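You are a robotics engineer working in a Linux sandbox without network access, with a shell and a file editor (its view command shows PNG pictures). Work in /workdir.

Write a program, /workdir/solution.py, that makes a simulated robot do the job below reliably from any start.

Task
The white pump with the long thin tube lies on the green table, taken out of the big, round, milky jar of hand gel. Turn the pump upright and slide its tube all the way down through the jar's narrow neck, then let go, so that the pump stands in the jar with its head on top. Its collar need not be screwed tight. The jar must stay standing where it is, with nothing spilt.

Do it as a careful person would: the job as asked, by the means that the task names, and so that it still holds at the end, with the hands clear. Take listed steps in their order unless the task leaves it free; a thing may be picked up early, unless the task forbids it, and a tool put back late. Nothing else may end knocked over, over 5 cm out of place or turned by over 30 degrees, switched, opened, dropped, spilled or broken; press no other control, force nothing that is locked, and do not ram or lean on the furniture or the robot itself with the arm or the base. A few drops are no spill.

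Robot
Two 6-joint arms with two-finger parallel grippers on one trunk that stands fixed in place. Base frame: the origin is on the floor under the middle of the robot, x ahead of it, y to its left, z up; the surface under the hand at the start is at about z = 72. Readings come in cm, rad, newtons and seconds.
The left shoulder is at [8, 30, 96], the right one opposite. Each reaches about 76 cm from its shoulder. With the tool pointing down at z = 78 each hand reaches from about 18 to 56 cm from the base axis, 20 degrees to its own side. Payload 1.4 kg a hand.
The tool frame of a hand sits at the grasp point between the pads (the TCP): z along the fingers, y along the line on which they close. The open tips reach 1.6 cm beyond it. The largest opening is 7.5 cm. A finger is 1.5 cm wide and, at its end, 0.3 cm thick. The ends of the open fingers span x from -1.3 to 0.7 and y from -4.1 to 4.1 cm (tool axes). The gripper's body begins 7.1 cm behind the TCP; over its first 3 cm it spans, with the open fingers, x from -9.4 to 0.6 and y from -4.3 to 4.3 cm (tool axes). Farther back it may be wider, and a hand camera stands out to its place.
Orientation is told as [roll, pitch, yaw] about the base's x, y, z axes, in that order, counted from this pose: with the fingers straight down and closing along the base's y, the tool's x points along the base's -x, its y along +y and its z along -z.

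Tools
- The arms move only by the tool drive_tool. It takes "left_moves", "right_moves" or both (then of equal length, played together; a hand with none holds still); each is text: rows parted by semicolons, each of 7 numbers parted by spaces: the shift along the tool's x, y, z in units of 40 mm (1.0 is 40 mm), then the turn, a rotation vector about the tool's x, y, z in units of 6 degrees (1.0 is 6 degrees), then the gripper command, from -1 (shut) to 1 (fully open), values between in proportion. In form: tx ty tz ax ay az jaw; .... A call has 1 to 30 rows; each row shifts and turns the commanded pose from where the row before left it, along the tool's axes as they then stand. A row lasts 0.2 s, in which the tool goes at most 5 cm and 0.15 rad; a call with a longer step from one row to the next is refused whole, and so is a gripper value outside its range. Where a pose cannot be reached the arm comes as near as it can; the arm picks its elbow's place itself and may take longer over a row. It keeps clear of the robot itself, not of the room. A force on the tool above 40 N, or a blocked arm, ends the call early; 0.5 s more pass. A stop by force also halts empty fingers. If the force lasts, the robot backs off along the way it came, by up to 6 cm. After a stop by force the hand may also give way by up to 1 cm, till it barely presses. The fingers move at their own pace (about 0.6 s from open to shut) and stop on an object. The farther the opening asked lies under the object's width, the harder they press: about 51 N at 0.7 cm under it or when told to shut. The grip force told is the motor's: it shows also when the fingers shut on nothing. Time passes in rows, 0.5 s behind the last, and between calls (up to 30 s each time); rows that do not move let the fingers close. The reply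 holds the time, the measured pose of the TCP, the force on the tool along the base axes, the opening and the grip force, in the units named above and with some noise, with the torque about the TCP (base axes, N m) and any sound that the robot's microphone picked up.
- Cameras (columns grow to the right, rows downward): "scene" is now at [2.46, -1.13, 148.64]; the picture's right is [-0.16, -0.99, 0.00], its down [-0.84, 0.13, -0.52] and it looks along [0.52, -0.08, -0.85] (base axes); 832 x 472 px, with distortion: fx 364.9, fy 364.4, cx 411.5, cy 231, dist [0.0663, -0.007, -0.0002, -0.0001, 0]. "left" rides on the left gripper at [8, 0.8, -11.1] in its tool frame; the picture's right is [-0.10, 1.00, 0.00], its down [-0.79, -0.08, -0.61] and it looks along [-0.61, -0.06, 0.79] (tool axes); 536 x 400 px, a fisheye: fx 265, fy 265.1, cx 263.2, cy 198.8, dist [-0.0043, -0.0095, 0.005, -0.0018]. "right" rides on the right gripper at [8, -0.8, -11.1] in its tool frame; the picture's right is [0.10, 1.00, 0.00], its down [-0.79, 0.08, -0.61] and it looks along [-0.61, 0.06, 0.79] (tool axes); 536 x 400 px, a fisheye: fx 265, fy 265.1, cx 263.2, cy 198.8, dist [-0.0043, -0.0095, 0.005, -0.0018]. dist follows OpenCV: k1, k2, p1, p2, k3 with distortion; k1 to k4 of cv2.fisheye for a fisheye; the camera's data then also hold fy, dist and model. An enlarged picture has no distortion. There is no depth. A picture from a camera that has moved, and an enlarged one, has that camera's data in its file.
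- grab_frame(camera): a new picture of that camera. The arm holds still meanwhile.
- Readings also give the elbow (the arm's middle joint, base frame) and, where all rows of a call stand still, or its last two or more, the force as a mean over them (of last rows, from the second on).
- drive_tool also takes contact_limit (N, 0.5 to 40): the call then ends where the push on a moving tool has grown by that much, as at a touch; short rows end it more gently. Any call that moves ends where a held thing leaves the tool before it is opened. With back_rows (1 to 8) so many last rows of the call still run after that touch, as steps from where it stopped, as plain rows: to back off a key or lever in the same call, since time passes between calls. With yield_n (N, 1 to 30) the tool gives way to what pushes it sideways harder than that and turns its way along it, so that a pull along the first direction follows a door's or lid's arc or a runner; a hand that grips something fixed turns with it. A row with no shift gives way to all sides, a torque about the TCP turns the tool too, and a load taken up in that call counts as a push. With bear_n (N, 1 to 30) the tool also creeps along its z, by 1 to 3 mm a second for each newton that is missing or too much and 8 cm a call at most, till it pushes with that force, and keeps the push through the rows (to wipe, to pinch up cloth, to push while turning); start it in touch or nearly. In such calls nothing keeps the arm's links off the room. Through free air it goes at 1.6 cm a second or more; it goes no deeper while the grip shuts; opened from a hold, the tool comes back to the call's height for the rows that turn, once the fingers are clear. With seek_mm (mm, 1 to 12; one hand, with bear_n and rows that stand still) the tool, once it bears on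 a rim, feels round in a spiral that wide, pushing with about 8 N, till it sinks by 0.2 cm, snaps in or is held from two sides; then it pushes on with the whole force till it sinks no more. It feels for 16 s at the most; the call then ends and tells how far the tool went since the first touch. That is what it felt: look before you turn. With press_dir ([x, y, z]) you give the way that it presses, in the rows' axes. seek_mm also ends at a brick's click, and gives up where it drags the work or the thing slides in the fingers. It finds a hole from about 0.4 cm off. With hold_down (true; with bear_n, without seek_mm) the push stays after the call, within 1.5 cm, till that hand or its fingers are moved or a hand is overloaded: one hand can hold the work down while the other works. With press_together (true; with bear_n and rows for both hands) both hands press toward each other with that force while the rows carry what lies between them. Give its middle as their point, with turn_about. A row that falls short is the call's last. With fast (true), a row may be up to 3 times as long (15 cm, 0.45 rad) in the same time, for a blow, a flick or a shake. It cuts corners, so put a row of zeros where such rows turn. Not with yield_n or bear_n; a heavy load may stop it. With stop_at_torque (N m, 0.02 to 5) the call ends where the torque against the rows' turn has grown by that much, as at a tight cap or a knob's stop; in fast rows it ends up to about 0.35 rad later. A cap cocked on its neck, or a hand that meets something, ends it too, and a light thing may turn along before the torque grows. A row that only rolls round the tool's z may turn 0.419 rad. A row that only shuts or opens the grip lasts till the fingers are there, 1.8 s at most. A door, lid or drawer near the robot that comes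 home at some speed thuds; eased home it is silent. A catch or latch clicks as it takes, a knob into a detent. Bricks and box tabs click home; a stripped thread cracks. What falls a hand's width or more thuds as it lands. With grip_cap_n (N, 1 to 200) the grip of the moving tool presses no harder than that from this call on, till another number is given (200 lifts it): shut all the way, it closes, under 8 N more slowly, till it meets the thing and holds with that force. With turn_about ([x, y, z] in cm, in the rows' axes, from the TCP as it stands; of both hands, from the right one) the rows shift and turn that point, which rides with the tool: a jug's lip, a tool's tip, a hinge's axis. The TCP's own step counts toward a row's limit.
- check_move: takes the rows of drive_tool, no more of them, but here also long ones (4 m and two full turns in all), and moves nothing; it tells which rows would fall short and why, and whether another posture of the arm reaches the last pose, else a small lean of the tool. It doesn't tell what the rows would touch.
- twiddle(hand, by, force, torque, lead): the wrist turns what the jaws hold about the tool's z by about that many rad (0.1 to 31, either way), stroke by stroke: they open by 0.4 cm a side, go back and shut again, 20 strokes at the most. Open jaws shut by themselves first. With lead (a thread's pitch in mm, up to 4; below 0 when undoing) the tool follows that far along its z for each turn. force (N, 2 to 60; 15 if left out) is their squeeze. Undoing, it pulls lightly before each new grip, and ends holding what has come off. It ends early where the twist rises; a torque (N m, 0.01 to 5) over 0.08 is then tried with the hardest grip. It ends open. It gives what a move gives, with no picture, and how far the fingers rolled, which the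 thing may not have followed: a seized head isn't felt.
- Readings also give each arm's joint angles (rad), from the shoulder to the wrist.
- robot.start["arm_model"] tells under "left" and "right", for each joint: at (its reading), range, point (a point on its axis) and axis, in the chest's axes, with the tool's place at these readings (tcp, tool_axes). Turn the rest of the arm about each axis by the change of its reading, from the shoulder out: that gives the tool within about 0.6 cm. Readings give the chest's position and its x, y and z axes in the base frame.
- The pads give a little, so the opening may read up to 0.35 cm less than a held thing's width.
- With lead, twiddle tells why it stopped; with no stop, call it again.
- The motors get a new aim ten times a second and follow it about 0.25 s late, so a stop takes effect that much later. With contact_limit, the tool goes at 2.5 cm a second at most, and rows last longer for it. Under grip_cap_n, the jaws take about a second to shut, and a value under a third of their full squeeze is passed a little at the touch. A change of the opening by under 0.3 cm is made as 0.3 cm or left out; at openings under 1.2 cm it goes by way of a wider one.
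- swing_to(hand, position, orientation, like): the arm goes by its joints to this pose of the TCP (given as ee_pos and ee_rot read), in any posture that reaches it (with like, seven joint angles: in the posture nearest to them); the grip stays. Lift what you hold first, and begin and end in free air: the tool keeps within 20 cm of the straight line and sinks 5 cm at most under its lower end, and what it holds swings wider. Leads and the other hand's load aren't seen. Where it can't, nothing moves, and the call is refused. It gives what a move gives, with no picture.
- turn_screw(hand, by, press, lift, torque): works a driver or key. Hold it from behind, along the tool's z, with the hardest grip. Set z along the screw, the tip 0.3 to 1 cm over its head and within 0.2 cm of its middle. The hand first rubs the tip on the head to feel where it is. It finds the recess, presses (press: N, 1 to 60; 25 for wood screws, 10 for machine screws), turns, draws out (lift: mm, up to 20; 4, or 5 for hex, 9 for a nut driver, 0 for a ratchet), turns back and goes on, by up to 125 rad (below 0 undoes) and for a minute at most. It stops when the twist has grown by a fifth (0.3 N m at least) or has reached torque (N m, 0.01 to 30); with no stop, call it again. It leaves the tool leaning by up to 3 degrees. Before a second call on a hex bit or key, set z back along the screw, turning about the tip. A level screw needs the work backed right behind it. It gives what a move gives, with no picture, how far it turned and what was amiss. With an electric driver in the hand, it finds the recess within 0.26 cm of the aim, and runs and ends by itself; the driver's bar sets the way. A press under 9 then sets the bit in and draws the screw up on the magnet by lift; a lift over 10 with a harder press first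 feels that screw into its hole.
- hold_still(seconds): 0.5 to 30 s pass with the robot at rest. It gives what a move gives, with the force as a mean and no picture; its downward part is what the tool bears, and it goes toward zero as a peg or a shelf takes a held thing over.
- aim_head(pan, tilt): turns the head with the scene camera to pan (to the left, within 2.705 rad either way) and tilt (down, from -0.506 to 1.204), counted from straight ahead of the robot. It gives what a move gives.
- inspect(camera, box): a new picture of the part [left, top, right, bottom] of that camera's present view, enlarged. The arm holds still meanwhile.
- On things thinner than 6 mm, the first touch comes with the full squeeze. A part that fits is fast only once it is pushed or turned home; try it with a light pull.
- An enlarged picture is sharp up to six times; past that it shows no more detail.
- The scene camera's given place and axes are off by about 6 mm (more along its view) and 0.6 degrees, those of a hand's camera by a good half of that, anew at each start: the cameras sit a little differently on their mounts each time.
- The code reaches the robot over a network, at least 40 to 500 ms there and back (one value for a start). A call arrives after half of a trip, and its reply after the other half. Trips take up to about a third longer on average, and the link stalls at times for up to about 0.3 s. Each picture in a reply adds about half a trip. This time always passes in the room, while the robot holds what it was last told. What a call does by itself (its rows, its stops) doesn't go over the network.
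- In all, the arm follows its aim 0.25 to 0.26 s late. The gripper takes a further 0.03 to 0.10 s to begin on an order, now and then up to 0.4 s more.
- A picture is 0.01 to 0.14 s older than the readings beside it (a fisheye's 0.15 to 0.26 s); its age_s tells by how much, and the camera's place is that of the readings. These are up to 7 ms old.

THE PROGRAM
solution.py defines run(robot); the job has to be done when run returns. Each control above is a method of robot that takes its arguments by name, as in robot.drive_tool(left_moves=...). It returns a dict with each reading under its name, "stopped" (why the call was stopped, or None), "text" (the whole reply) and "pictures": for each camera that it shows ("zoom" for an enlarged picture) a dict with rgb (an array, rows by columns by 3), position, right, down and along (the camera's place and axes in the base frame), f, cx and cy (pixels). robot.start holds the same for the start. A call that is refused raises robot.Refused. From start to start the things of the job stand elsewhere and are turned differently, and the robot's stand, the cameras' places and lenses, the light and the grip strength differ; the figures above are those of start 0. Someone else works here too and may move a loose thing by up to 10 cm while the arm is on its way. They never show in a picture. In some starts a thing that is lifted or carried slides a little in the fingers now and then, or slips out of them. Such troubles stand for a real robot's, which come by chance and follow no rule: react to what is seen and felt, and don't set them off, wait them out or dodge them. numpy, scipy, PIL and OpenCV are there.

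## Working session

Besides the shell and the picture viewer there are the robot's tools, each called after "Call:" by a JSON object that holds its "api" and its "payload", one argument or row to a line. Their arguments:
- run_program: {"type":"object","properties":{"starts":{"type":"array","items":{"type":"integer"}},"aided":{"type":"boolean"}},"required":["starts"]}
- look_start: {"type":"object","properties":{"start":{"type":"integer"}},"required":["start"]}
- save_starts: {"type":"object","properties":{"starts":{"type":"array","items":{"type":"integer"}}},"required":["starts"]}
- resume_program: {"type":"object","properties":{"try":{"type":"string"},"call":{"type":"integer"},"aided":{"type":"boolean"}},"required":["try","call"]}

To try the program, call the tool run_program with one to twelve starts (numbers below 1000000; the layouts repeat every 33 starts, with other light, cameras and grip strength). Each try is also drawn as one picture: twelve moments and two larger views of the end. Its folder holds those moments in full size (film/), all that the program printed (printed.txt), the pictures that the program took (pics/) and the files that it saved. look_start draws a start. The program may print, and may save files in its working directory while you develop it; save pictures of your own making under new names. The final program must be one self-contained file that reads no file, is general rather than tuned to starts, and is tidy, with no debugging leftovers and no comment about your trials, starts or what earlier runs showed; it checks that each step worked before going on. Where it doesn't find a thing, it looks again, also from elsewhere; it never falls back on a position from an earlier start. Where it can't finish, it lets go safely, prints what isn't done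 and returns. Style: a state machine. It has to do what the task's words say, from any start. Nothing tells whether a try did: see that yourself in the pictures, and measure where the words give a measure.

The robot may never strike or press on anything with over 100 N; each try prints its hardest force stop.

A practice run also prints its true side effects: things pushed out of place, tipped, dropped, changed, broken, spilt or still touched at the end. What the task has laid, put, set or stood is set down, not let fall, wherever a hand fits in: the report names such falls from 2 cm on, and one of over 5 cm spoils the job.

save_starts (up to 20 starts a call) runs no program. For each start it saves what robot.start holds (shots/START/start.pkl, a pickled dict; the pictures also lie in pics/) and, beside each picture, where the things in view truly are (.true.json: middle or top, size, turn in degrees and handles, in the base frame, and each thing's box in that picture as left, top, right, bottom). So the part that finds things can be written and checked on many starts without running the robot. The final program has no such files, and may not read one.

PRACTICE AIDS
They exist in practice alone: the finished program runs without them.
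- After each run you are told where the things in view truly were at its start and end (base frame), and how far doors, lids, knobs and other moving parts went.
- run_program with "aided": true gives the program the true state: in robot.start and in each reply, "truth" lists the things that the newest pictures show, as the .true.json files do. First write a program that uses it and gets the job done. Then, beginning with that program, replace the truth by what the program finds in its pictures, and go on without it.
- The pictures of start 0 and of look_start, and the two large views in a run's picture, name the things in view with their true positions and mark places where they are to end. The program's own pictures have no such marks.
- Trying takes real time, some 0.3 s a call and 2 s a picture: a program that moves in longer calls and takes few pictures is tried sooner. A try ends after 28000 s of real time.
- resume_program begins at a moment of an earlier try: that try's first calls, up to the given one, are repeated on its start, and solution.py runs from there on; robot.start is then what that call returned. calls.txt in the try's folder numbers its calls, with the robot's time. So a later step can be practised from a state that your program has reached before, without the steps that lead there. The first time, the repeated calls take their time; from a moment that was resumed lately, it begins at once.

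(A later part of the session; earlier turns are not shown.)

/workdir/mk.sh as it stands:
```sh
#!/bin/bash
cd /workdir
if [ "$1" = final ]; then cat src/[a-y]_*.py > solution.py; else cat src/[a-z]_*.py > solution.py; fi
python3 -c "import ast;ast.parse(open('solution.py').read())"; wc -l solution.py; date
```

Call:
{"api": "run_program", "payload": {
  "starts": [4,7,5,2,0,8],
  "aided": true
}}

```text
start 4: the program ran to its end; ended at 75 s after 35 calls; force stops 0; side effects: none; picture: runs/021_start4/film.png
truly, at the start (base frame, cm): pump collar middle [60.4, 11.7, 75.9], turned 78.0 degrees; hand gel pump jar middle [63.2, -12.2, 81.8], turned -149.0 degrees; measuring jug middle [40.3, -33.2, 79.2], turned -105.0 degrees; sixth empty oval bottle press disc middle [42.4, -52.3, 88.2], turned to 0.0 degrees (shut 0.0, open 22.0); white cap middle [42.4, -52.3, 86.8], turned 65.0 degrees; spray bottle middle [28.3, -11.3, 85.5], turned 135.0 degrees; empty oval bottle middle [42.4, -52.3, 79.7], turned 65.0 degrees; funnel middle [20.5, -43.1, 76.4], turned 165.0 degrees; fourth empty oval bottle press disc middle [48.4, -58.3, 88.2], turned to 0.0 degrees (shut 0.0, open 22.0); white cap middle [48.4, -58.3, 86.8], turned 51.0 degrees; empty oval bottle middle [48.4, -58.3, 79.7], turned 51.0 degrees; empty oval bottle middle [35.4, -59.4, 79.7], turned 58.0 degrees; kitchen scale middle [66.5, -43.8, 72.9], turned 45.0 degrees; hand gel spout middle [69.3, 22.4, 72.8], turned to -0.0 degrees (shut -180.0, open 180.0); white cap middle [41.4, -65.4, 86.8], turned 44.0 degrees; empty oval bottle middle [41.4, -65.4, 79.7], turned 44.0 degrees
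truly, at the end (base frame, cm): pump collar middle [72.3, 10.9, 75.9], turned -80.0 degrees; hand gel pump jar middle [63.2, -12.2, 81.8], turned -149.0 degrees; sixth empty oval bottle press disc middle [42.4, -52.3, 88.2], turned to 0.0 degrees (shut 0.0, open 22.0); white cap middle [42.4, -52.3, 86.8], turned 65.0 degrees; fourth empty oval bottle press disc middle [48.4, -58.3, 88.2], turned to 0.0 degrees (shut 0.0, open 22.0); fifth empty oval bottle press disc middle [35.4, -59.4, 88.2], turned to -0.0 degrees (shut 0.0, open 22.0); white cap middle [48.4, -58.3, 86.8], turned 51.0 degrees; white cap middle [35.4, -59.4, 86.8], turned 58.0 degrees; third empty oval bottle press disc middle [41.4, -65.4, 88.2], turned to 0.0 degrees (shut 0.0, open 22.0); measuring jug middle [40.3, -33.2, 79.2], turned -105.0 degrees; white cap middle [41.4, -65.4, 86.8], turned 44.0 degrees; empty oval bottle middle [42.4, -52.3, 79.7], turned 65.0 degrees; second empty oval bottle press disc middle [54.4, -64.3, 88.2], turned to -0.0 degrees (shut 0.0, open 22.0); white cap middle [54.4, -64.3, 86.8], turned 37.0 degrees; empty oval bottle middle [48.4, -58.3, 79.7], turned 51.0 degrees; empty oval bottle middle [35.4, -59.4, 79.7], turned 58.0 degrees
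truly, parts that move: sixth empty oval bottle press disc turns from 0 (shut) to 22 (open) degrees: 0 at the start, 0 to 0 on the way, 0 at the end; fourth empty oval bottle press disc turns from 0 (shut) to 22 (open) degrees: 0 at the start, 0 to 0 on the way, 0 at the end; hand gel spout turns from -180 (shut) to 180 (open) degrees: -0 at the start, -0 to -0 on the way, -0 at the end; second empty oval bottle press disc turns from 0 (shut) to 22 (open) degrees: -0 at the start, -0 to -0 on the way, -0 at the end; fifth empty oval bottle press disc turns from 0 (shut) to 22 (open) degrees: -0 at the start, -0 to -0 on the way, -0 at the end; third empty oval bottle press disc turns from 0 (shut) to 22 (open) degrees: 0 at the start, 0 to 0 on the way, 0 at the end; hand gel pump slides from 0 (shut) to 25 (open) mm: -0 at the start, -0 to -0 on the way, -0 at the end
FAULT slipL
Trouble in the step 'offer': the pump slipped out of the left hand
Not done: the pump is not known to stand in the jar, as no hand can get at the pump.
survey pick offer take offer recover survey pick

start 7: the program ran to its end; ended at 208 s after 139 calls; force stops 0; side effects: none; picture: runs/021_start7/film.png
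truly, at the start (base frame, cm): pump collar middle [60.4, 11.7, 75.9], turned 78.0 degrees; hand gel pump jar middle [66.3, -10.0, 81.8], turned -177.0 degrees; measuring jug middle [40.3, -33.2, 79.2], turned -105.0 degrees; sixth empty oval bottle press disc middle [42.4, -52.3, 88.2], turned to 0.0 degrees (shut 0.0, open 22.0); white cap middle [42.4, -52.3, 86.8], turned 65.0 degrees; spray bottle middle [28.3, -11.3, 85.5], turned 135.0 degrees; empty oval bottle middle [42.4, -52.3, 79.7], turned 65.0 degrees; funnel middle [20.5, -43.1, 76.4], turned 165.0 degrees; fourth empty oval bottle press disc middle [48.4, -58.3, 88.2], turned to 0.0 degrees (shut 0.0, open 22.0); white cap middle [48.4, -58.3, 86.8], turned 51.0 degrees; empty oval bottle middle [35.4, -59.4, 79.7], turned 58.0 degrees; empty oval bottle middle [48.4, -58.3, 79.7], turned 51.0 degrees; kitchen scale middle [66.5, -43.8, 72.9], turned 45.0 degrees; hand gel spout middle [69.4, 22.4, 72.8], turned to -0.0 degrees (shut -180.0, open 180.0); white cap middle [41.4, -65.4, 86.8], turned 44.0 degrees; empty oval bottle middle [41.4, -65.4, 79.7], turned 44.0 degrees
truly, at the end (base frame, cm): pump collar middle [66.1, -10.3, 82.9], turned -79.0 degrees; hand gel pump jar middle [66.1, -10.3, 81.8], turned -180.0 degrees; sixth empty oval bottle press disc middle [42.4, -52.3, 88.2], turned to 0.0 degrees (shut 0.0, open 22.0); white cap middle [42.4, -52.3, 86.8], turned 65.0 degrees; fifth empty oval bottle press disc middle [35.4, -59.4, 88.2], turned to -0.0 degrees (shut 0.0, open 22.0); spray bottle trigger middle [30.9, -13.9, 94.5], turned to -0.0 degrees (shut 0.0, open 20.0); fourth empty oval bottle press disc middle [48.4, -58.3, 88.2], turned to 0.0 degrees (shut 0.0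, open 22.0); white cap middle [35.4, -59.4, 86.8], turned 58.0 degrees; white cap middle [48.4, -58.3, 86.8], turned 51.0 degrees; third empty oval bottle press disc middle [41.4, -65.4, 88.2], turned to 0.0 degrees (shut 0.0, open 22.0); white cap middle [41.4, -65.4, 86.8], turned 44.0 degrees; measuring jug middle [40.3, -33.2, 79.2], turned -105.0 degrees; empty oval bottle middle [42.4, -52.3, 79.7], turned 65.0 degrees; second empty oval bottle press disc middle [54.4, -64.3, 88.2], turned to -0.0 degrees (shut 0.0, open 22.0); white cap middle [54.4, -64.3, 86.8], turned 37.0 degrees; hand gel spout middle [61.5, -11.2, 96.4], turned to -0.0 degrees (shut -180.0, open 180.0)
truly, parts that move: sixth empty oval bottle press disc turns from 0 (shut) to 22 (open) degrees: 0 at the start, 0 to 0 on the way, 0 at the end; fourth empty oval bottle press disc turns from 0 (shut) to 22 (open) degrees: 0 at the start, 0 to 0 on the way, 0 at the end; hand gel spout turns from -180 (shut) to 180 (open) degrees: -0 at the start, -0.1 to -0 on the way, -0 at the end; second empty oval bottle press disc turns from 0 (shut) to 22 (open) degrees: -0 at the start, -0 to -0 on the way, -0 at the end; fifth empty oval bottle press disc turns from 0 (shut) to 22 (open) degrees: -0 at the start, -0 to -0 on the way, -0 at the end; third empty oval bottle press disc turns from 0 (shut) to 22 (open) degrees: 0 at the start, 0 to 0 on the way, 0 at the end; hand gel pump slides from 0 (shut) to 25 (open) mm: -0 at the start, -0 to -0 on the way, -0 at the end; first empty oval bottle press disc turns from 0 (shut) to 22 (open) degrees: -0 at the start, -0 to -0 on the way, -0 at the end
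FAULT slipR
Trouble in the step 'hover': the pump slipped out of the right hand
Done: the pump stands in the jar.
survey pick offer take hover recover survey pick offer take offer take hover aim lower seat release check

start 5: the program ran to its end; ended at 144 s after 106 calls; force stops 0; side effects: none; picture: runs/021_start5/film.png
truly, at the start (base frame, cm): pump collar middle [67.5, 11.7, 75.9], turned 78.0 degrees; hand gel pump jar middle [59.8, -8.1, 81.8], turned -81.0 degrees; measuring jug middle [47.4, -33.2, 79.2], turned -105.0 degrees; spray bottle trigger middle [37.9, -13.9, 94.5], turned to -0.0 degrees (shut 0.0, open 20.0); spray bottle middle [35.4, -11.3, 85.5], turned 135.0 degrees; funnel middle [27.6, -43.1, 76.4], turned 165.0 degrees; sixth empty oval bottle press disc middle [49.5, -52.3, 88.2], turned to 0.0 degrees (shut 0.0, open 22.0); white cap middle [49.5, -52.3, 86.8], turned 65.0 degrees; empty oval bottle middle [49.5, -52.3, 79.7], turned 65.0 degrees; fifth empty oval bottle press disc middle [42.4, -59.4, 88.2], turned to -0.0 degrees (shut 0.0, open 22.0); white cap middle [42.4, -59.4, 86.8], turned 58.0 degrees; empty oval bottle middle [42.4, -59.4, 79.7], turned 58.0 degrees; fourth empty oval bottle press disc middle [55.5, -58.3, 88.2], turned to 0.0 degrees (shut 0.0, open 22.0); white cap middle [55.5, -58.3, 86.8], turned 51.0 degrees; empty oval bottle middle [55.5, -58.3, 79.7], turned 51.0 degrees; third empty oval bottle press disc middle [48.4, -65.4, 88.2], turned to 0.0 degrees (shut 0.0, open 22.0)
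truly, at the end (base frame, cm): pump collar middle [59.7, -7.9, 82.9], turned 90.0 degrees; hand gel pump jar middle [59.7, -7.9, 81.8], turned -81.0 degrees; sixth empty oval bottle press disc middle [49.5, -52.3, 88.2], turned to 0.0 degrees (shut 0.0, open 22.0); white cap middle [49.5, -52.3, 86.8], turned 65.0 degrees; spray bottle trigger middle [37.9, -13.9, 94.5], turned to -0.0 degrees (shut 0.0, open 20.0); fifth empty oval bottle press disc middle [42.4, -59.4, 88.2], turned to -0.0 degrees (shut 0.0, open 22.0); white cap middle [42.4, -59.4, 86.8], turned 58.0 degrees; fourth empty oval bottle press disc middle [55.5, -58.3, 88.2], turned to 0.0 degrees (shut 0.0, open 22.0); white cap middle [55.5, -58.3, 86.8], turned 51.0 degrees; third empty oval bottle press disc middle [48.4, -65.4, 88.2], turned to 0.0 degrees (shut 0.0, open 22.0); white cap middle [48.4, -65.4, 86.8], turned 44.0 degrees; measuring jug middle [47.4, -33.2, 79.2], turned -105.0 degrees; empty oval bottle middle [49.5, -52.3, 79.7], turned 65.0 degrees; empty oval bottle middle [42.4, -59.4, 79.7], turned 58.0 degrees; hand gel pump middle [59.7, -7.9, 96.2], slid to -0.0 (shut 0.0, open 2.5); second empty oval bottle press disc middle [61.5, -64.3, 88.2], turned to -0.0 degrees (shut 0.0, open 22.0)
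truly, parts that move: spray bottle trigger turns from 0 (shut) to 20 (open) degrees: -0 at the start, -0 to -0 on the way, -0 at the end; sixth empty oval bottle press disc turns from 0 (shut) to 22 (open) degrees: 0 at the start, 0 to 0 on the way, 0 at the end; fifth empty oval bottle press disc turns from 0 (shut) to 22 (open) degrees: -0 at the start, -0 to -0 on the way, -0 at the end; fourth empty oval bottle press disc turns from 0 (shut) to 22 (open) degrees: 0 at the start, 0 to 0 on the way, 0 at the end; third empty oval bottle press disc turns from 0 (shut) to 22 (open) degrees: 0 at the start, 0 to 0 on the way, 0 at the end; second empty oval bottle press disc turns from 0 (shut) to 22 (open) degrees: -0 at the start, -0 to -0 on the way, -0 at the end; hand gel spout turns from -180 (shut) to 180 (open) degrees: -0 at the start, -0.1 to -0 on the way, -0.1 at the end; hand gel pump slides from 0 (shut) to 25 (open) mm: -0 at the start, -0 to -0 on the way, -0 at the end
FAULT pump8
Done: the pump stands in the jar.
survey pick survey pick offer take hover aim lower seat release check

start 2: the program ran to its end; ended at 152 s after 110 calls; force stops 0; side effects: none; picture: runs/021_start2/film.png
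truly, at the start (base frame, cm): pump collar middle [60.4, 11.8, 75.9], turned 77.0 degrees; hand gel pump jar middle [57.9, -1.8, 81.8], turned -127.0 degrees; measuring jug middle [40.3, -33.2, 79.2], turned -105.0 degrees; sixth empty oval bottle press disc middle [42.4, -52.3, 88.2], turned to 0.0 degrees (shut 0.0, open 22.0); white cap middle [42.4, -52.3, 86.8], turned 65.0 degrees; spray bottle middle [28.3, -11.3, 85.5], turned 135.0 degrees; empty oval bottle middle [42.4, -52.3, 79.7], turned 65.0 degrees; funnel middle [20.5, -43.1, 76.4], turned 165.0 degrees; fourth empty oval bottle press disc middle [48.4, -58.3, 88.2], turned to 0.0 degrees (shut 0.0, open 22.0); white cap middle [48.4, -58.3, 86.8], turned 51.0 degrees; empty oval bottle middle [35.4, -59.4, 79.7], turned 58.0 degrees; empty oval bottle middle [48.4, -58.3, 79.7], turned 51.0 degrees; kitchen scale middle [66.5, -43.8, 72.9], turned 45.0 degrees; hand gel spout middle [69.4, 22.3, 72.8], turned to -0.0 degrees (shut -180.0, open 180.0); empty oval bottle middle [41.4, -65.4, 79.7], turned 44.0 degrees; second empty oval bottle press disc middle [54.4, -64.3, 88.2], turned to -0.0 degrees (shut 0.0, open 22.0)
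truly, at the end (base frame, cm): pump collar middle [57.4, -2.1, 82.9], turned -156.0 degrees; hand gel pump jar middle [57.4, -2.1, 81.8], turned -127.0 degrees; sixth empty oval bottle press disc middle [42.4, -52.3, 88.2], turned to 0.0 degrees (shut 0.0, open 22.0); white cap middle [42.4, -52.3, 86.8], turned 65.0 degrees; fifth empty oval bottle press disc middle [35.4, -59.4, 88.2], turned to -0.0 degrees (shut 0.0, open 22.0); fourth empty oval bottle press disc middle [48.4, -58.3, 88.2], turned to 0.0 degrees (shut 0.0, open 22.0); white cap middle [35.4, -59.4, 86.8], turned 58.0 degrees; white cap middle [48.4, -58.3, 86.8], turned 51.0 degrees; third empty oval bottle press disc middle [41.4, -65.4, 88.2], turned to 0.0 degrees (shut 0.0, open 22.0); white cap middle [41.4, -65.4, 86.8], turned 44.0 degrees; measuring jug middle [40.3, -33.2, 79.2], turned -105.0 degrees; empty oval bottle middle [42.4, -52.3, 79.7], turned 65.0 degrees; second empty oval bottle press disc middle [54.4, -64.3, 88.2], turned to -0.0 degrees (shut 0.0, open 22.0); white cap middle [54.4, -64.3, 86.8], turned 37.0 degrees
truly, parts that move: sixth empty oval bottle press disc turns from 0 (shut) to 22 (open) degrees: 0 at the start, 0 to 0 on the way, 0 at the end; fourth empty oval bottle press disc turns from 0 (shut) to 22 (open) degrees: 0 at the start, 0 to 0 on the way, 0 at the end; hand gel spout turns from -180 (shut) to 180 (open) degrees: -0 at the start, -0 to -0 on the way, -0 at the end; second empty oval bottle press disc turns from 0 (shut) to 22 (open) degrees: -0 at the start, -0 to -0 on the way, -0 at the end; fifth empty oval bottle press disc turns from 0 (shut) to 22 (open) degrees: -0 at the start, -0 to -0 on the way, -0 at the end; third empty oval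 bottle press disc turns from 0 (shut) to 22 (open) degrees: 0 at the start, 0 to 0 on the way, 0 at the end; hand gel pump slides from 0 (shut) to 25 (open) mm: -0 at the start, -0 to -0 on the way, -0 at the end; spray bottle trigger turns from 0 (shut) to 20 (open) degrees: -0 at the start, -0 to -0 on the way, -0 at the end
FAULT jar3
Trouble in the step 'aim': the scene camera does not find the jar where it was
Done: the pump stands in the jar.
survey pick offer take offer take hover aim recover withdraw survey hover aim lower seat release check

start 0: the program ran to its end; ended at 298 s after 290 calls; force stops 0; side effects: none; picture: runs/021_start0/film.png
truly, at the start (base frame, cm): pump collar middle [63.6, 8.1, 75.9], turned 77.0 degrees; hand gel pump jar middle [50.3, -5.2, 81.8], turned 22.0 degrees; measuring jug middle [43.8, -36.8, 79.2], turned -105.0 degrees; spray bottle trigger middle [34.4, -17.4, 94.5], turned to -0.0 degrees (shut 0.0, open 20.0); spray bottle middle [31.8, -14.8, 85.5], turned 135.0 degrees; funnel middle [24.0, -46.7, 76.4], turned 165.0 degrees; sixth empty oval bottle press disc middle [46.0, -55.9, 88.2], turned to 0.0 degrees (shut 0.0, open 22.0); white cap middle [46.0, -55.9, 86.8], turned 65.0 degrees; empty oval bottle middle [46.0, -55.9, 79.7], turned 65.0 degrees; empty oval bottle middle [38.9, -62.9, 79.7], turned 58.0 degrees; fourth empty oval bottle press disc middle [52.0, -61.9, 88.2], turned to 0.0 degrees (shut 0.0, open 22.0); white cap middle [52.0, -61.9, 86.8], turned 51.0 degrees; empty oval bottle middle [52.0, -61.9, 79.7], turned 51.0 degrees; kitchen scale middle [70.0, -47.4, 72.9], turned 45.0 degrees; hand gel spout middle [72.7, 18.6, 72.8], turned to -0.0 degrees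 (shut -180.0, open 180.0); empty oval bottle middle [44.9, -68.9, 79.7], turned 44.0 degrees
truly, at the end (base frame, cm): pump collar middle [47.8, -7.0, 82.9], turned 164.0 degrees; hand gel pump jar middle [47.8, -7.0, 81.8], turned 13.0 degrees; spray bottle trigger middle [34.4, -17.4, 94.5], turned to -0.0 degrees (shut 0.0, open 20.0); sixth empty oval bottle press disc middle [46.0, -55.9, 88.2], turned to 0.0 degrees (shut 0.0, open 22.0); white cap middle [46.0, -55.9, 86.8], turned 65.0 degrees; fifth empty oval bottle press disc middle [38.9, -62.9, 88.2], turned to -0.0 degrees (shut 0.0, open 22.0); white cap middle [38.9, -62.9, 86.8], turned 58.0 degrees; fourth empty oval bottle press disc middle [52.0, -61.9, 88.2], turned to 0.0 degrees (shut 0.0, open 22.0); white cap middle [52.0, -61.9, 86.8], turned 51.0 degrees; measuring jug middle [43.8, -36.8, 79.2], turned -105.0 degrees; hand gel pump middle [47.8, -7.0, 96.2], slid to -0.0 (shut 0.0, open 2.5); third empty oval bottle press disc middle [44.9, -68.9, 88.2], turned to 0.0 degrees (shut 0.0, open 22.0); white cap middle [44.9, -68.9, 86.8], turned 44.0 degrees; empty oval bottle middle [46.0, -55.9, 79.7], turned 65.0 degrees
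truly, parts that move: spray bottle trigger turns from 0 (shut) to 20 (open) degrees: -0 at the start, -0 to -0 on the way, -0 at the end; sixth empty oval bottle press disc turns from 0 (shut) to 22 (open) degrees: 0 at the start, 0 to 0 on the way, 0 at the end; fourth empty oval bottle press disc turns from 0 (shut) to 22 (open) degrees: 0 at the start, 0 to 0 on the way, 0 at the end; hand gel spout turns from -180 (shut) to 180 (open) degrees: -0 at the start, -0 to 0.1 on the way, 0.1 at the end; second empty oval bottle press disc turns from 0 (shut) to 22 (open) degrees: -0 at the start, -0 to -0 on the way, -0 at the end; fifth empty oval bottle press disc turns from 0 (shut) to 22 (open) degrees: -0 at the start, -0 to -0 on the way, -0 at the end; third empty oval bottle press disc turns from 0 (shut) to 22 (open) degrees: 0 at the start, 0 to 0 on the way, 0 at the end; hand gel pump slides from 0 (shut) to 25 (open) mm: -0 at the start, -0 to -0 on the way, -0 at the end
FAULT unseated
Done: the pump stands in the jar.
survey pick offer take hover aim lower release check regrip seat seat seat seat seat seat release check regrip seat release check

start 8: the program ran to its end; ended at 247 s after 183 calls; force stops 0; side effects: none; picture: runs/021_start8/film.png
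truly, at the start (base frame, cm): pump collar middle [67.6, 11.5, 75.9], turned 78.0 degrees; hand gel pump jar middle [56.1, -8.6, 81.8], turned -169.0 degrees; measuring jug middle [47.4, -33.2, 79.2], turned -105.0 degrees; spray bottle trigger middle [37.9, -13.9, 94.5], turned to -0.0 degrees (shut 0.0, open 20.0); spray bottle middle [35.4, -11.3, 85.5], turned 135.0 degrees; funnel middle [27.6, -43.1, 76.4], turned 165.0 degrees; sixth empty oval bottle press disc middle [49.5, -52.3, 88.2], turned to 0.0 degrees (shut 0.0, open 22.0); white cap middle [49.5, -52.3, 86.8], turned 65.0 degrees; empty oval bottle middle [49.5, -52.3, 79.7], turned 65.0 degrees; fifth empty oval bottle press disc middle [42.4, -59.4, 88.2], turned to -0.0 degrees (shut 0.0, open 22.0); white cap middle [42.4, -59.4, 86.8], turned 58.0 degrees; empty oval bottle middle [42.4, -59.4, 79.7], turned 58.0 degrees; fourth empty oval bottle press disc middle [55.5, -58.3, 88.2], turned to 0.0 degrees (shut 0.0, open 22.0); white cap middle [55.5, -58.3, 86.8], turned 51.0 degrees; empty oval bottle middle [55.5, -58.3, 79.7], turned 51.0 degrees; third empty oval bottle press disc middle [48.4, -65.4, 88.2], turned to 0.0 degrees (shut 0.0, open 22.0)
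truly, at the end (base frame, cm): pump collar middle [55.1, -9.4, 82.9], turned -125.0 degrees; hand gel pump jar middle [55.1, -9.4, 81.8], turned -173.0 degrees; sixth empty oval bottle press disc middle [49.5, -52.3, 88.2], turned to 0.0 degrees (shut 0.0, open 22.0); white cap middle [49.5, -52.3, 86.8], turned 65.0 degrees; spray bottle trigger middle [37.9, -13.9, 94.5], turned to -0.0 degrees (shut 0.0, open 20.0); fifth empty oval bottle press disc middle [42.4, -59.4, 88.2], turned to -0.0 degrees (shut 0.0, open 22.0); white cap middle [42.4, -59.4, 86.8], turned 58.0 degrees; fourth empty oval bottle press disc middle [55.5, -58.3, 88.2], turned to 0.0 degrees (shut 0.0, open 22.0); white cap middle [55.5, -58.3, 86.8], turned 51.0 degrees; third empty oval bottle press disc middle [48.4, -65.4, 88.2], turned to 0.0 degrees (shut 0.0, open 22.0); hand gel pump middle [55.1, -9.4, 96.2], slid to -0.0 (shut 0.0, open 2.5); measuring jug middle [47.4, -33.2, 79.2], turned -105.0 degrees; white cap middle [48.4, -65.4, 86.8], turned 44.0 degrees; hand gel spout middle [51.3, -6.7, 96.4], turned to -0.5 degrees (shut -180.0, open 180.0); empty oval bottle middle [49.5, -52.3, 79.7], turned 65.0 degrees; empty oval bottle middle [42.4, -59.4, 79.7], turned 58.0 degrees
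truly, parts that move: spray bottle trigger turns from 0 (shut) to 20 (open) degrees: -0 at the start, -0 to -0 on the way, -0 at the end; sixth empty oval bottle press disc turns from 0 (shut) to 22 (open) degrees: 0 at the start, 0 to 0 on the way, 0 at the end; fifth empty oval bottle press disc turns from 0 (shut) to 22 (open) degrees: -0 at the start, -0 to -0 on the way, -0 at the end; fourth empty oval bottle press disc turns from 0 (shut) to 22 (open) degrees: 0 at the start, 0 to 0 on the way, 0 at the end; third empty oval bottle press disc turns from 0 (shut) to 22 (open) degrees: 0 at the start, 0 to 0 on the way, 0 at the end; second empty oval bottle press disc turns from 0 (shut) to 22 (open) degrees: -0 at the start, -0 to -0 on the way, -0 at the end; hand gel pump slides from 0 (shut) to 25 (open) mm: -0 at the start, -0 to -0 on the way, -0 at the end; hand gel spout turns from -180 (shut) to 180 (open) degrees: -0 at the start, -0.5 to -0 on the way, -0.5 at the end
FAULT pullseated
Done: the pump stands in the jar.
survey pick offer take offer take hover aim lower seat seat withdraw survey hover aim lower seat release check
```

```bash
cd /workdir && ./mk.sh final && wc -l solution.py && cat src/g_job.py
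```

```text
1517 solution.py
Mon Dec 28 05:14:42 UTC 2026
1517 solution.py


# ---------------------------------------------------------------- the job

HEAD_AIMS = [(0.0, 0.85), (0.4, 0.95), (-0.4, 0.95), (0.0, 0.65)]
GOOD_MATCH, SURE_MATCH = 0.42, 0.55
PUMP_ENDS = [[0, 0, TUBE_TIP], [0, 0, 5]]
LOOSE = (2, 2, 2, 0.15, 0.15, 0.15)


def polished(view, pump, match, spread):
    """Searches more finely around a weak fit of the pump; gives its pose, or None if it stays poor."""
    for _ in range(2):
        if match < SURE_MATCH:
            pump, match = locate([view], PUMP, pump, pump[:3, 3], spread, 1.5, 3, 1.5)
    return pump if match > GOOD_MATCH else None


class JarLost(Exception):
    """The jar is no longer where it was seen."""


class Stuck(Exception):
    """The job cannot be finished."""


class Job:
    """The state machine: each state is a method that returns the name of the next."""

    MOST_VISITS = {"regrip": 3, "lay_down": 3, "withdraw": 4, "recover": 6, "seat": 14}

    def __init__(self, robot):
        self.rig = Rig(robot)
        self.left, self.right = self.rig.left, self.rig.right
        self.troubles = (Dropped, Blocked, JarLost, robot.Refused)
        self.visits = collections.Counter()
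        self.room = self.jar = None
        self.pump = None  # its pose while no hand holds it
        self.in_neck = False  # whether its tube is in or just over the neck
        self.seen = None  # its pose from the right hand's reading, such that it is true to the jar
        self.fixes = {}  # for each camera the motion that makes it true to the jar
        self.hold = self.azimuth = self.take_pose = None
        self.tried_offers, self.tried_watches = [], []

    def run(self):
        state = "survey"
        try:
            while state != "done":
                state = self.step(state)
            print("Done: the pump stands in the jar.")
        except Stuck as reason:
            print("Not done: the pump is not known to stand in the jar, as %s." % reason)
            self.let_go()

    def step(self, state):
        self.visits[state] += 1
        if self.visits[state] > self.MOST_VISITS.get(state, 9):
            raise Stuck("the step '%s' was needed too often" % state)
        try:
            return getattr(self, state)()
        except self.troubles as reason:
            print("Trouble in the step '%s': %s" % (state, reason))
            return "recover"

    # ---- moving

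    def travel(self, arm, goal):
        """Goes to the goal by the first route that keeps clear of the room, the pump and the other arm."""
        others = self.rig.other(arm).balls()
        if self.pump is not None:
            others = np.vstack([others, placed(self.pump, PUMP_BALLS)])

        def clearance(T):
            balls = arm.balls(T)
            return min(self.room.clearance(balls, self.jar), ball_distance(balls, others))

        start, routes = arm.pose, [[]]
        for height in (92, 100, 108, 116):
            up, over = raised(arm.side, start, height), raised(arm.side, goal, height)
            routes += [[over], [up], [up, over]]
        routes.append([up, parked(arm.side), over])
        enough, scored = min(6.0, clearance(start) - 0.3, clearance(goal) - 0.3), []
        for route in routes:
            stops = [start] + route + [goal]
            path = [T for A, B in zip(stops, stops[1:]) for T in joint_path(arm.side, A, B)]
            gaps = np.array([clearance(T) for T in path])
            scored.append((gaps.min() - 0.1 * np.maximum(6.0 - gaps, 0).sum(), path))
            if gaps.min() >= enough and (gaps < 3).sum() <= 4:
                scored = scored[-1:]
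                break
        arm.follow(best_of(scored))
        arm.move(goal)

    def park(self, arm):
        """Takes the hand up and out of the head camera's way."""
        if arm.held is None:
            arm.jaw = 1.0
        if norm(arm.pose[:3, 3] - parked(arm.side)[:3, 3]) < 2:
            return
        if self.room is not None:
            self.travel(arm, parked(arm.side))
            return
        lift = next((h for h in range(12, 0, -1) if slack(arm.side, shifted(arm.pose, h * UP)) > 0.03), 0)
        arm.move(shifted(arm.pose, lift * UP), step=2.5)
        up = raised(arm.side, arm.pose, 110)
        arm.follow(joint_path(arm.side, arm.pose, up) + joint_path(arm.side, up, parked(arm.side)))

    def post_watch(self):
        """Sets the left hand's camera beside the jar, at a place not yet tried."""
        held = self.hold if self.right.held is None else self.seen
        poses = [self.right.pose] + [over_jar(held, self.jar, self.azimuth, height) for height in (SEATED, HOVER)]
        others = np.vstack([self.right.balls(T) for T in poses])
        watch = plan_watch(self.left.mount, self.room, self.jar, self.rig.head.eye, others, self.tried_watches)
        if watch is None:
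            raise Stuck("the left hand finds no place to watch the jar from")
        self.tried_watches.append(watch)
        self.fixes.pop("left", None)
        self.left.jaw = 1.0
        self.travel(self.left, watch)
        self.view_by_jar("left", NECK_TOP, self.right.pose)

    def grip_collar(self, pump, take, most_turn):
        """The right hand closes in on the collar by its own camera and grips it; tells whether it has it."""
        right = self.right
        for distance in (4.5, 0.0):
            right.move(backed(collar_grasp(take, self.hold, pump, most_turn), distance), 1.2, 0.2, tries=3)
            pump = self.see_from_hand(right, pump, 1.5, 3)
            if pump is None:
                return False
        goal = collar_grasp(take, self.hold, pump, most_turn)
        if norm(goal[:3, 3] - right.pose[:3, 3]) > 0.25:
            right.move(goal, within=0.15, tries=3)
        if norm(goal[:3, 3] - right.pose[:3, 3]) > 0.7:
            return False
        held = inv(right.pose) @ pump
        right.shut()
        if abs(right.gap - COLLAR_GAP) > 0.6:
            right.open()
            return False
        right.hold(held)
        return True

    def steer(self, height):
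        """Moves the held pump to stand upright on the jar's axis with its collar's top at that height."""
        pump = self.right.pose @ self.seen
        goal = turned(self.right.pose, turn_onto(pump[:3, 2], UP), pump[:3, 3])
        self.right.move(shifted(goal, self.jar[:3, 3] + height * UP - pump[:3, 3]), 1.0, 0.2, tries=2)

    def nudge(self, goal, sink):
        """One small step to over the goal, with the collar's rim a little lower than it has come so far."""
        rim_now, rim_goal = (apply(T @ self.seen, COLLAR_RIM * UP) for T in (self.right.pose, goal))
        self.right.follow(straight(self.right.pose, shifted(goal, (rim_now[2] - sink - rim_goal[2]) * UP), 2.0, 0.14))

    def lift_off(self):
        """Tries a light pull and tells whether the collar left the neck: one that is home would take the jar along."""
        right = self.right
        start, lead = right.pose, right.lead
        if (start @ self.seen)[2, 3] > TABLE_Z + SEATED + 2.5:
            return True
        for pull in (2.2, 1.0):
            right.move(shifted(right.pose, pull * UP))
            if right.pose[2, 3] > start[2, 3] + 1.1:
                return True
        right.move(shifted(right.pose, lead - right.lead))
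        return False

    # ---- seeing

    def see_jar(self, view):
        """Finds the jar in the head camera's view and measures it in a close-up; tells whether it is there."""
        jar, match = find_jar(view)
        if match < 0.3:
            return False
        close = self.rig.close_up("scene", jar_marks(jar), 4)
        jar, match = locate([close], GEL, jar, jar[:3, 3], (3, 3, 0.5, 0.008, 0.008, 0.001), 2.0, 0)
        if match < GOOD_MATCH:
            return False
        self.jar = pose(np.eye(3), [*apply(jar, NECK_TOP * UP)[:2], TABLE_Z])
        self.fixes = {"scene": self.jar @ inv(jar)}
        return True

    def see_lying_pump(self, name, view):
        """The pose of the pump on the table in that camera's view, or None."""
        spread = (3, 3, 0.4, 0.05, 0.05, 0.2) if name == "scene" else (3, 3, 2, 0.12, 0.12, 0.2)
        found = []
        for collar, azimuth in pump_candidates(view):
            guesses = [lying_pose(collar, azimuth, head_down) for head_down in (True, False)]
            close = self.rig.close_up(name, apply(guesses[0], PUMP_ENDS), 6)
            close.hulls.append(gel_hull(self.jar))
            for guess in guesses:
                pump, match = locate([close], PUMP, guess, guess[:3, 3], spread, 4.0, 6)
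                found.append((min(match, agreement([close], PUMP[1:], pump) + 0.1), pump))
            if max(match for match, _ in found) > SURE_MATCH:
                break
        return best_of((match, pump) for match, pump in found if match > GOOD_MATCH)

    def hand_view(self, arm):
        view = self.rig.picture(arm.name)
        view.hulls.append(gel_hull(self.jar))
        return view

    def see_from_hand(self, arm, expected, distance, lean, spread=LOOSE):
        """The pump's pose by the hand's own camera, true to that hand; None if it isn't there."""
        view = self.hand_view(arm)
        return polished(view, *locate([view], PUMP, expected, expected[:3, 3], spread, distance, lean), spread)

    def see_swung(self, holder, distance):
        """The held pump by the right hand's camera, however it has swung between the pads; None if it isn't seen."""
        view, grip, found = self.hand_view(self.right), holder.pose, []
        for swing in rad((0, 20, -20, 40, -40, 60, -60, 80, -80)):
            expected = turned(grip @ holder.held, turn(swing * grip[:3, 1]), grip[:3, 3])
            found.append(locate([view], PUMP, expected, expected[:3, 3], LOOSE, distance, 12))
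            if found[-1][1] > SURE_MATCH:
                break
        return polished(view, *max(found, key=lambda fit: fit[1]), LOOSE)

    def see_in_hand(self):
        """Looks how the pump now sits in the right hand."""
        pump = self.see_swung(self.right, 2.0 if abs(self.right.gap - COLLAR_GAP) < 0.6 else 4.5)
        if pump is not None:
            held = inv(self.right.pose) @ pump
            self.seen = self.seen @ inv(self.right.held) @ held
            self.right.held = held

    def view_by_jar(self, name, height, hand):
        """A close-up of the jar, with the camera's pose set right by the jar; hand is the right hand's pose."""
        known, fix = name in self.fixes, self.fixes.get(name, np.eye(4))
        view = self.rig.close_up(name, apply(inv(fix), jar_marks(self.jar, height)), 2.0 if known else 5.0).moved(fix)
        hiding = hand_hulls(hand, self.right.gap) + forearm_hulls(RIGHT, hand)
        view.hulls = hiding + hand_hulls(fix @ self.left.pose, self.left.gap)
        if known:
            jar, match = locate([view], GEL, self.jar, self.jar[:3, 3], (0.4, 0.4, 0.1, 0.003, 0.003, 0.001), 1.5, 0)
        else:
            jar, match = locate([view], GEL, self.jar, view.eye, (1.2, 1.2, 1.2, 0.08, 0.08, 0.08), 5.5, 6)
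        if match < GOOD_MATCH:
            raise JarLost("the %s camera does not find the jar where it was" % name)
        self.fixes[name] = self.jar @ inv(jar) @ fix
        view = view.moved(self.jar @ inv(jar))
        view.hulls = hiding + hand_hulls(self.fixes[name] @ self.left.pose, self.left.gap) + [gel_hull(self.jar)]
        return view

    def see_over_jar(self, widely=False):
        """The held pump's pose, true to the jar, from the head camera and the left hand's camera; or None.

        A narrow search stays close to the last sight, as the hand may hide the pump from one of them.
        """
        for wide in (widely, True):
            spread, distance, lean = ((1, 1, 1, 0.08, 0.08, 0.08), 3.5, 9) if wide else ((0.2,) * 3 + (0.03,) * 3, 1.5, 3)
            expected = self.right.pose @ self.seen
            hand = expected @ inv(self.right.held)
            views = [self.view_by_jar(name, expected[2, 3] - TABLE_Z + 5, hand) for name in ("scene", "left")]
            pump, match = locate(views, PUMP, expected, expected[:3, 3], spread, distance, lean, 1.5)
            if match > GOOD_MATCH:
                self.seen = inv(self.right.pose) @ pump
                return pump
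            self.see_in_hand()
        return None

    def off_axis(self, pump):
        """How far the pump's axis passes from the middle of the neck."""
        crossing = pump[:3, 3] + pump[:3, 2] * (TABLE_Z + NECK_TOP - pump[2, 3]) / pump[2, 2]
        return norm(crossing[:2] - self.jar[:2, 3])

    def known_balls(self):
        """Covers what the head camera sees that is no clutter: the jar, the pump and the arms."""
        known = [placed(self.jar, np.array([[0, 0, h, 7.5] for h in (1, 5, 10, 15)]))]
        if self.pump is not None:
            known.append(placed(self.pump, PUMP_BALLS + [0, 0, 0, 1.2]))
        for arm in (self.left, self.right):
            shoulder, elbow = skeleton(arm.side, joints_for(arm.side, parked(arm.side)))[1][:2]
            known += [arm.balls() + [0, 0, 0, 2], np.c_[np.linspace(shoulder - 8 * UP, elbow, 8), np.full(8, 7.5)]]
        return np.vstack(known)

    # ---- states

    def survey(self):
        """Finds the jar, the clutter and the pump, and chooses how to hold it for the jar's sake."""
        self.park(self.left)
        self.park(self.right)
        lying, overview = self.rig.holder is None and not self.in_neck, None
        for pan, tilt in HEAD_AIMS:
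            overview = self.rig.aim_head(pan, tilt)
            if self.see_jar(overview):
                if lying:
                    self.pump = self.see_lying_pump("scene", overview)
                if not lying or self.pump is not None:
                    break
        else:
            overview = self.rig.aim_head(*HEAD_AIMS[0])
            if not self.see_jar(overview):
                raise Stuck("the jar was not found")
        self.room = Room(overview, self.known_balls())
        plan = plan_insertion([collar_hold(dip) for dip in rad(range(-15, 31, 5))], self.room, self.jar, overview.eye)
        if plan is None:
            raise Stuck("the jar is out of reach")
        self.hold, self.azimuth = plan
        if lying:
            return "search" if self.pump is None else "pick"
        return {self.left: "offer", self.right: "hover", None: "check"}[self.rig.holder]

    def search(self):
        """Looks for the pump with the hands' cameras, which see behind things."""
        for arm in (self.left, self.right):
            self.travel(arm, lookout(arm.side))
            self.pump = self.see_lying_pump(arm.name, self.rig.picture(arm.name))
            self.park(arm)
            if self.pump is not None:
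                return "pick"
        raise Stuck("the pump was not found")

    def pick(self):
        """Takes the lying pump by its tube, checking its place twice on the way."""
        for arm, flipped in itertools.product((self.left, self.right), (False, True)):
            grasp = plan_pick(arm.side, self.pump, self.room, self.jar, flipped)
            if grasp is not None:
                break
        else:
            raise Stuck("no hand can get at the pump")
        self.travel(arm, look_pose(tube_grasp(self.pump, *grasp), flipped))
        pump = self.see_from_hand(arm, self.pump, 4.5, 9)
        if pump is None:
            return "survey"
        arm.jaw = 2 * PICK_GAP / OPEN_GAP - 1
        arm.move(backed(tube_grasp(pump, *grasp), 3.5), tries=2)
        pump = self.see_from_hand(arm, pump, 1.5, 0, (0.5, 0.5, 0.5, 0.01, 0.01, 0.03))
        if pump is not None:
            arm.move(tube_grasp(pump, *grasp), 0.8, 0.2, tries=3)
            arm.shut()
            if 0.1 < arm.gap < 1.0:
                arm.hold(inv(arm.pose) @ pump)
                self.pump = None
                arm.move(shifted(backed(arm.pose, 3), 4 * UP))
                return "offer" if arm is self.left else "lay_down"
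            arm.open(PICK_GAP)
        arm.back_off()
        return "survey"

    def lay_down(self):
        """Lays the held pump on a free spot of the table, to take it anew."""
        arm = self.rig.holder
        self.park(self.rig.other(arm))
        plan = plan_lay(arm.side, arm.held, self.room, self.jar)
        if plan is None:
            raise Stuck("there is no spot to lay it down")
        self.travel(arm, plan[0])
        arm.touch(plan[1])
        self.pump = arm.pose @ arm.held
        arm.open(min(arm.gap + 4, OPEN_GAP))
        arm.back_off()
        return "survey"

    def offer(self):
        """The left hand holds the pump up, head on top, where the right hand can take it."""
        plan = plan_handover(self.left.held, self.hold, self.room, self.jar, self.tried_offers)
        if plan is None:
            return "lay_down"
        give, self.take_pose = plan
        self.tried_offers.append(give)
        self.park(self.right)
        self.travel(self.left, give)
        self.travel(self.right, backed(self.take_pose, LOOK_FROM))
        return "take"

    def take(self):
        """The right hand grips the collar; then the left hand lets go."""
        left, right = self.left, self.right
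        pump = self.see_swung(left, 6.5)
        if pump is None:
            return "offer"
        was, now = left.held[:3, 2], left.pose[:3, :3].T @ pump[:3, 2]
        swing = wrap(np.arctan2(now[0], now[2]) - np.arctan2(was[0], was[2]))
        if abs(swing) > rad(18):
            left.held = pose(turn([0, swing, 0]), 0) @ left.held
            return "offer"
        if not self.grip_collar(pump, self.take_pose, rad(20)):
            right.move(backed(self.take_pose, LOOK_FROM))
            return "offer" if self.visits["take"] % 2 == 0 else "take"
        left.open(PICK_GAP)
        left.back_off()
        self.seen = right.held
        self.see_in_hand()
        return "hover"

    def hover(self):
        """Brings the left hand's camera beside the jar, and the pump upright over the neck."""
        plan = plan_insertion([self.seen], self.room, self.jar, self.rig.head.eye)
        if plan is None:
            return "lay_down"
        self.azimuth = plan[1]
        self.post_watch()
        self.travel(self.right, over_jar(self.seen, self.jar, self.azimuth, HOVER))
        return "aim"

    def aim(self):
        """Sets the tube's tip just over the middle of the neck."""
        self.in_neck = True
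        pump = self.see_over_jar(widely=True)
        for _ in range(5):
            if pump is None:
                break
            above = pump[2, 3] + TUBE_TIP - TABLE_Z - NECK_TOP
            if self.off_axis(pump) < 0.45 and angle_between(pump[:3, 2], UP) < rad(3) and above < 2.5:
                return "lower"
            self.steer(NECK_TOP - TUBE_TIP + 1.5)
            pump = self.see_over_jar()
        return "withdraw"

    def lower(self):
        """Slides the tube down the neck in stages, until the collar is near it."""
        for height in (NECK_TOP - TUBE_TIP - 3, SEATED + 9, SEATED + 3.5):
            self.steer(height)
            pump = self.see_over_jar()
            if pump is None or self.off_axis(pump) > 1.7:
                return "withdraw"
        return "seat"

    def withdraw(self):
        """Draws the pump straight up, clear of the neck, for a new try."""
        if not self.lift_off():
            return "release"
        pump = self.right.pose @ self.seen
        goal = turned(self.right.pose, turn_onto(pump[:3, 2], UP), pump[:3, 3])
        self.right.move(shifted(goal, (TABLE_Z + HOVER - pump[2, 3]) * UP), tries=2)
        self.in_neck = False
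        return "survey"

    def seat(self):
        """Dips the tilted collar's low edge beside the neck, draws it against the neck and rights it there.

        The collar fits too closely to be set straight down; this way the neck itself centres it.
        """
        right = self.right
        way = plan_hook(self.seen, self.room, self.jar, self.azimuth)

        def goal(offset, tilt, height=0.0):
            return at_neck(self.seen, self.jar, self.azimuth, way, offset, height, tilt)

        right.move(goal(0.6, HOOK_TILT, 1.6), tries=2)
        if self.see_over_jar() is None:
            return "withdraw"
        for height in (1.2, 0.8, 0.4):
            right.move(goal(0.6, HOOK_TILT, height))
        free_lead = right.lead
        with contextlib.suppress(Blocked):
            for height in (0.0, -0.35):
                right.move(goal(0.6, HOOK_TILT, height))
            for offset in (0.2, -0.1, -0.35, -0.4):
                self.nudge(goal(offset, HOOK_TILT), 0.05)
            for share in (0.7, 0.4, 0.15, 0):
                self.nudge(goal(-0.35, share * HOOK_TILT), 0.15)
            for _ in range(3):
                self.nudge(goal(0, 0), 0.4)
        right.move(shifted(right.pose, (free_lead - right.lead)[2] * UP))
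        self.see_over_jar()
        proud = (right.pose @ self.seen)[2, 3] - TABLE_Z - SEATED
        if proud < 0.45 + 0.05 * self.visits["seat"] or not self.lift_off():
            return "release"
        return "withdraw" if self.see_over_jar() is None else "seat"

    def release(self):
        """Lets go and takes the right hand away."""
        self.pump = shifted(self.jar, SEATED * UP)
        self.right.open()
        if norm(self.right.pose[:3, 3] - self.pump[:3, 3]) < 12:
            self.right.back_off()
        self.park(self.right)
        return "check"

    def check(self):
        """Makes sure that the pump stands upright in the jar, all the way down."""
        expected = shifted(self.jar, SEATED * UP)
        for again in (False, True):
            if again or "left" not in self.fixes:
                self.post_watch()
            views = [self.view_by_jar(name, SEATED + 7, self.right.pose) for name in ("scene", "left")]
            pump, match = locate(views, PUMP, expected, expected[:3, 3], (1, 1, 1, 0.2, 0.2, 0.2), 2.0, 27)
            if min(match, agreement(views, PUMP[2:], pump)) > GOOD_MATCH:
                break
        else:
            self.pump, self.in_neck = None, False
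            return "survey"
        self.pump = pump
        if pump[2, 3] > TABLE_Z + SEATED + 0.55 or angle_between(pump[:3, 2], UP) > rad(8):
            return "regrip"
        self.park(self.left)
        return "done"

    def regrip(self):
        """Takes the pump that sits on top of the neck by its collar again and lifts it a little."""
        right = self.right
        take = collar_grasp(over_jar(self.hold, self.jar, self.azimuth, SEATED), self.hold, self.pump, 0)
        self.travel(right, backed(take, BACK_OFF))
        pump = self.see_from_hand(right, self.pump, 4.5, 12)
        if pump is None or not self.grip_collar(pump, take, 0):
            return "release"
        self.seen, self.pump = inv(right.pose) @ self.pump, None
        if not self.lift_off():
            return "release"
        self.see_in_hand()
        return "withdraw" if self.see_over_jar(widely=True) is None else "seat"

    def recover(self):
        """After a stop, a slip or a lost jar: gets the hands clear, to start over with what they hold."""
        if self.in_neck and self.right.held is not None:
            return "withdraw"
        for arm in (self.left, self.right):
            if arm.held is None and self.room is not None and norm(arm.pose[:3, 3] - parked(arm.side)[:3, 3]) > 8:
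                arm.open()
                arm.back_off()
        return "survey"

    def let_go(self):
        """Sets the pump down, on the neck if its tube is there, and takes the hands away."""
        with contextlib.suppress(Stuck, *self.troubles):
            if self.right.held is not None and self.in_neck:
                self.right.touch(shifted(self.right.pose, (TABLE_Z + SEATED - (self.right.pose @ self.seen)[2, 3]) * UP))
                self.release()
            elif self.rig.holder is not None:
                self.lay_down()
        for arm in (self.left, self.right):
            with contextlib.suppress(*self.troubles):
                if arm.held is not None:
                    arm.touch(shifted(arm.pose, (TABLE_Z - arm.balls()[:, 2].min()) * UP))
                arm.open()
                self.park(arm)


def run(robot):
    Job(robot).run()
```

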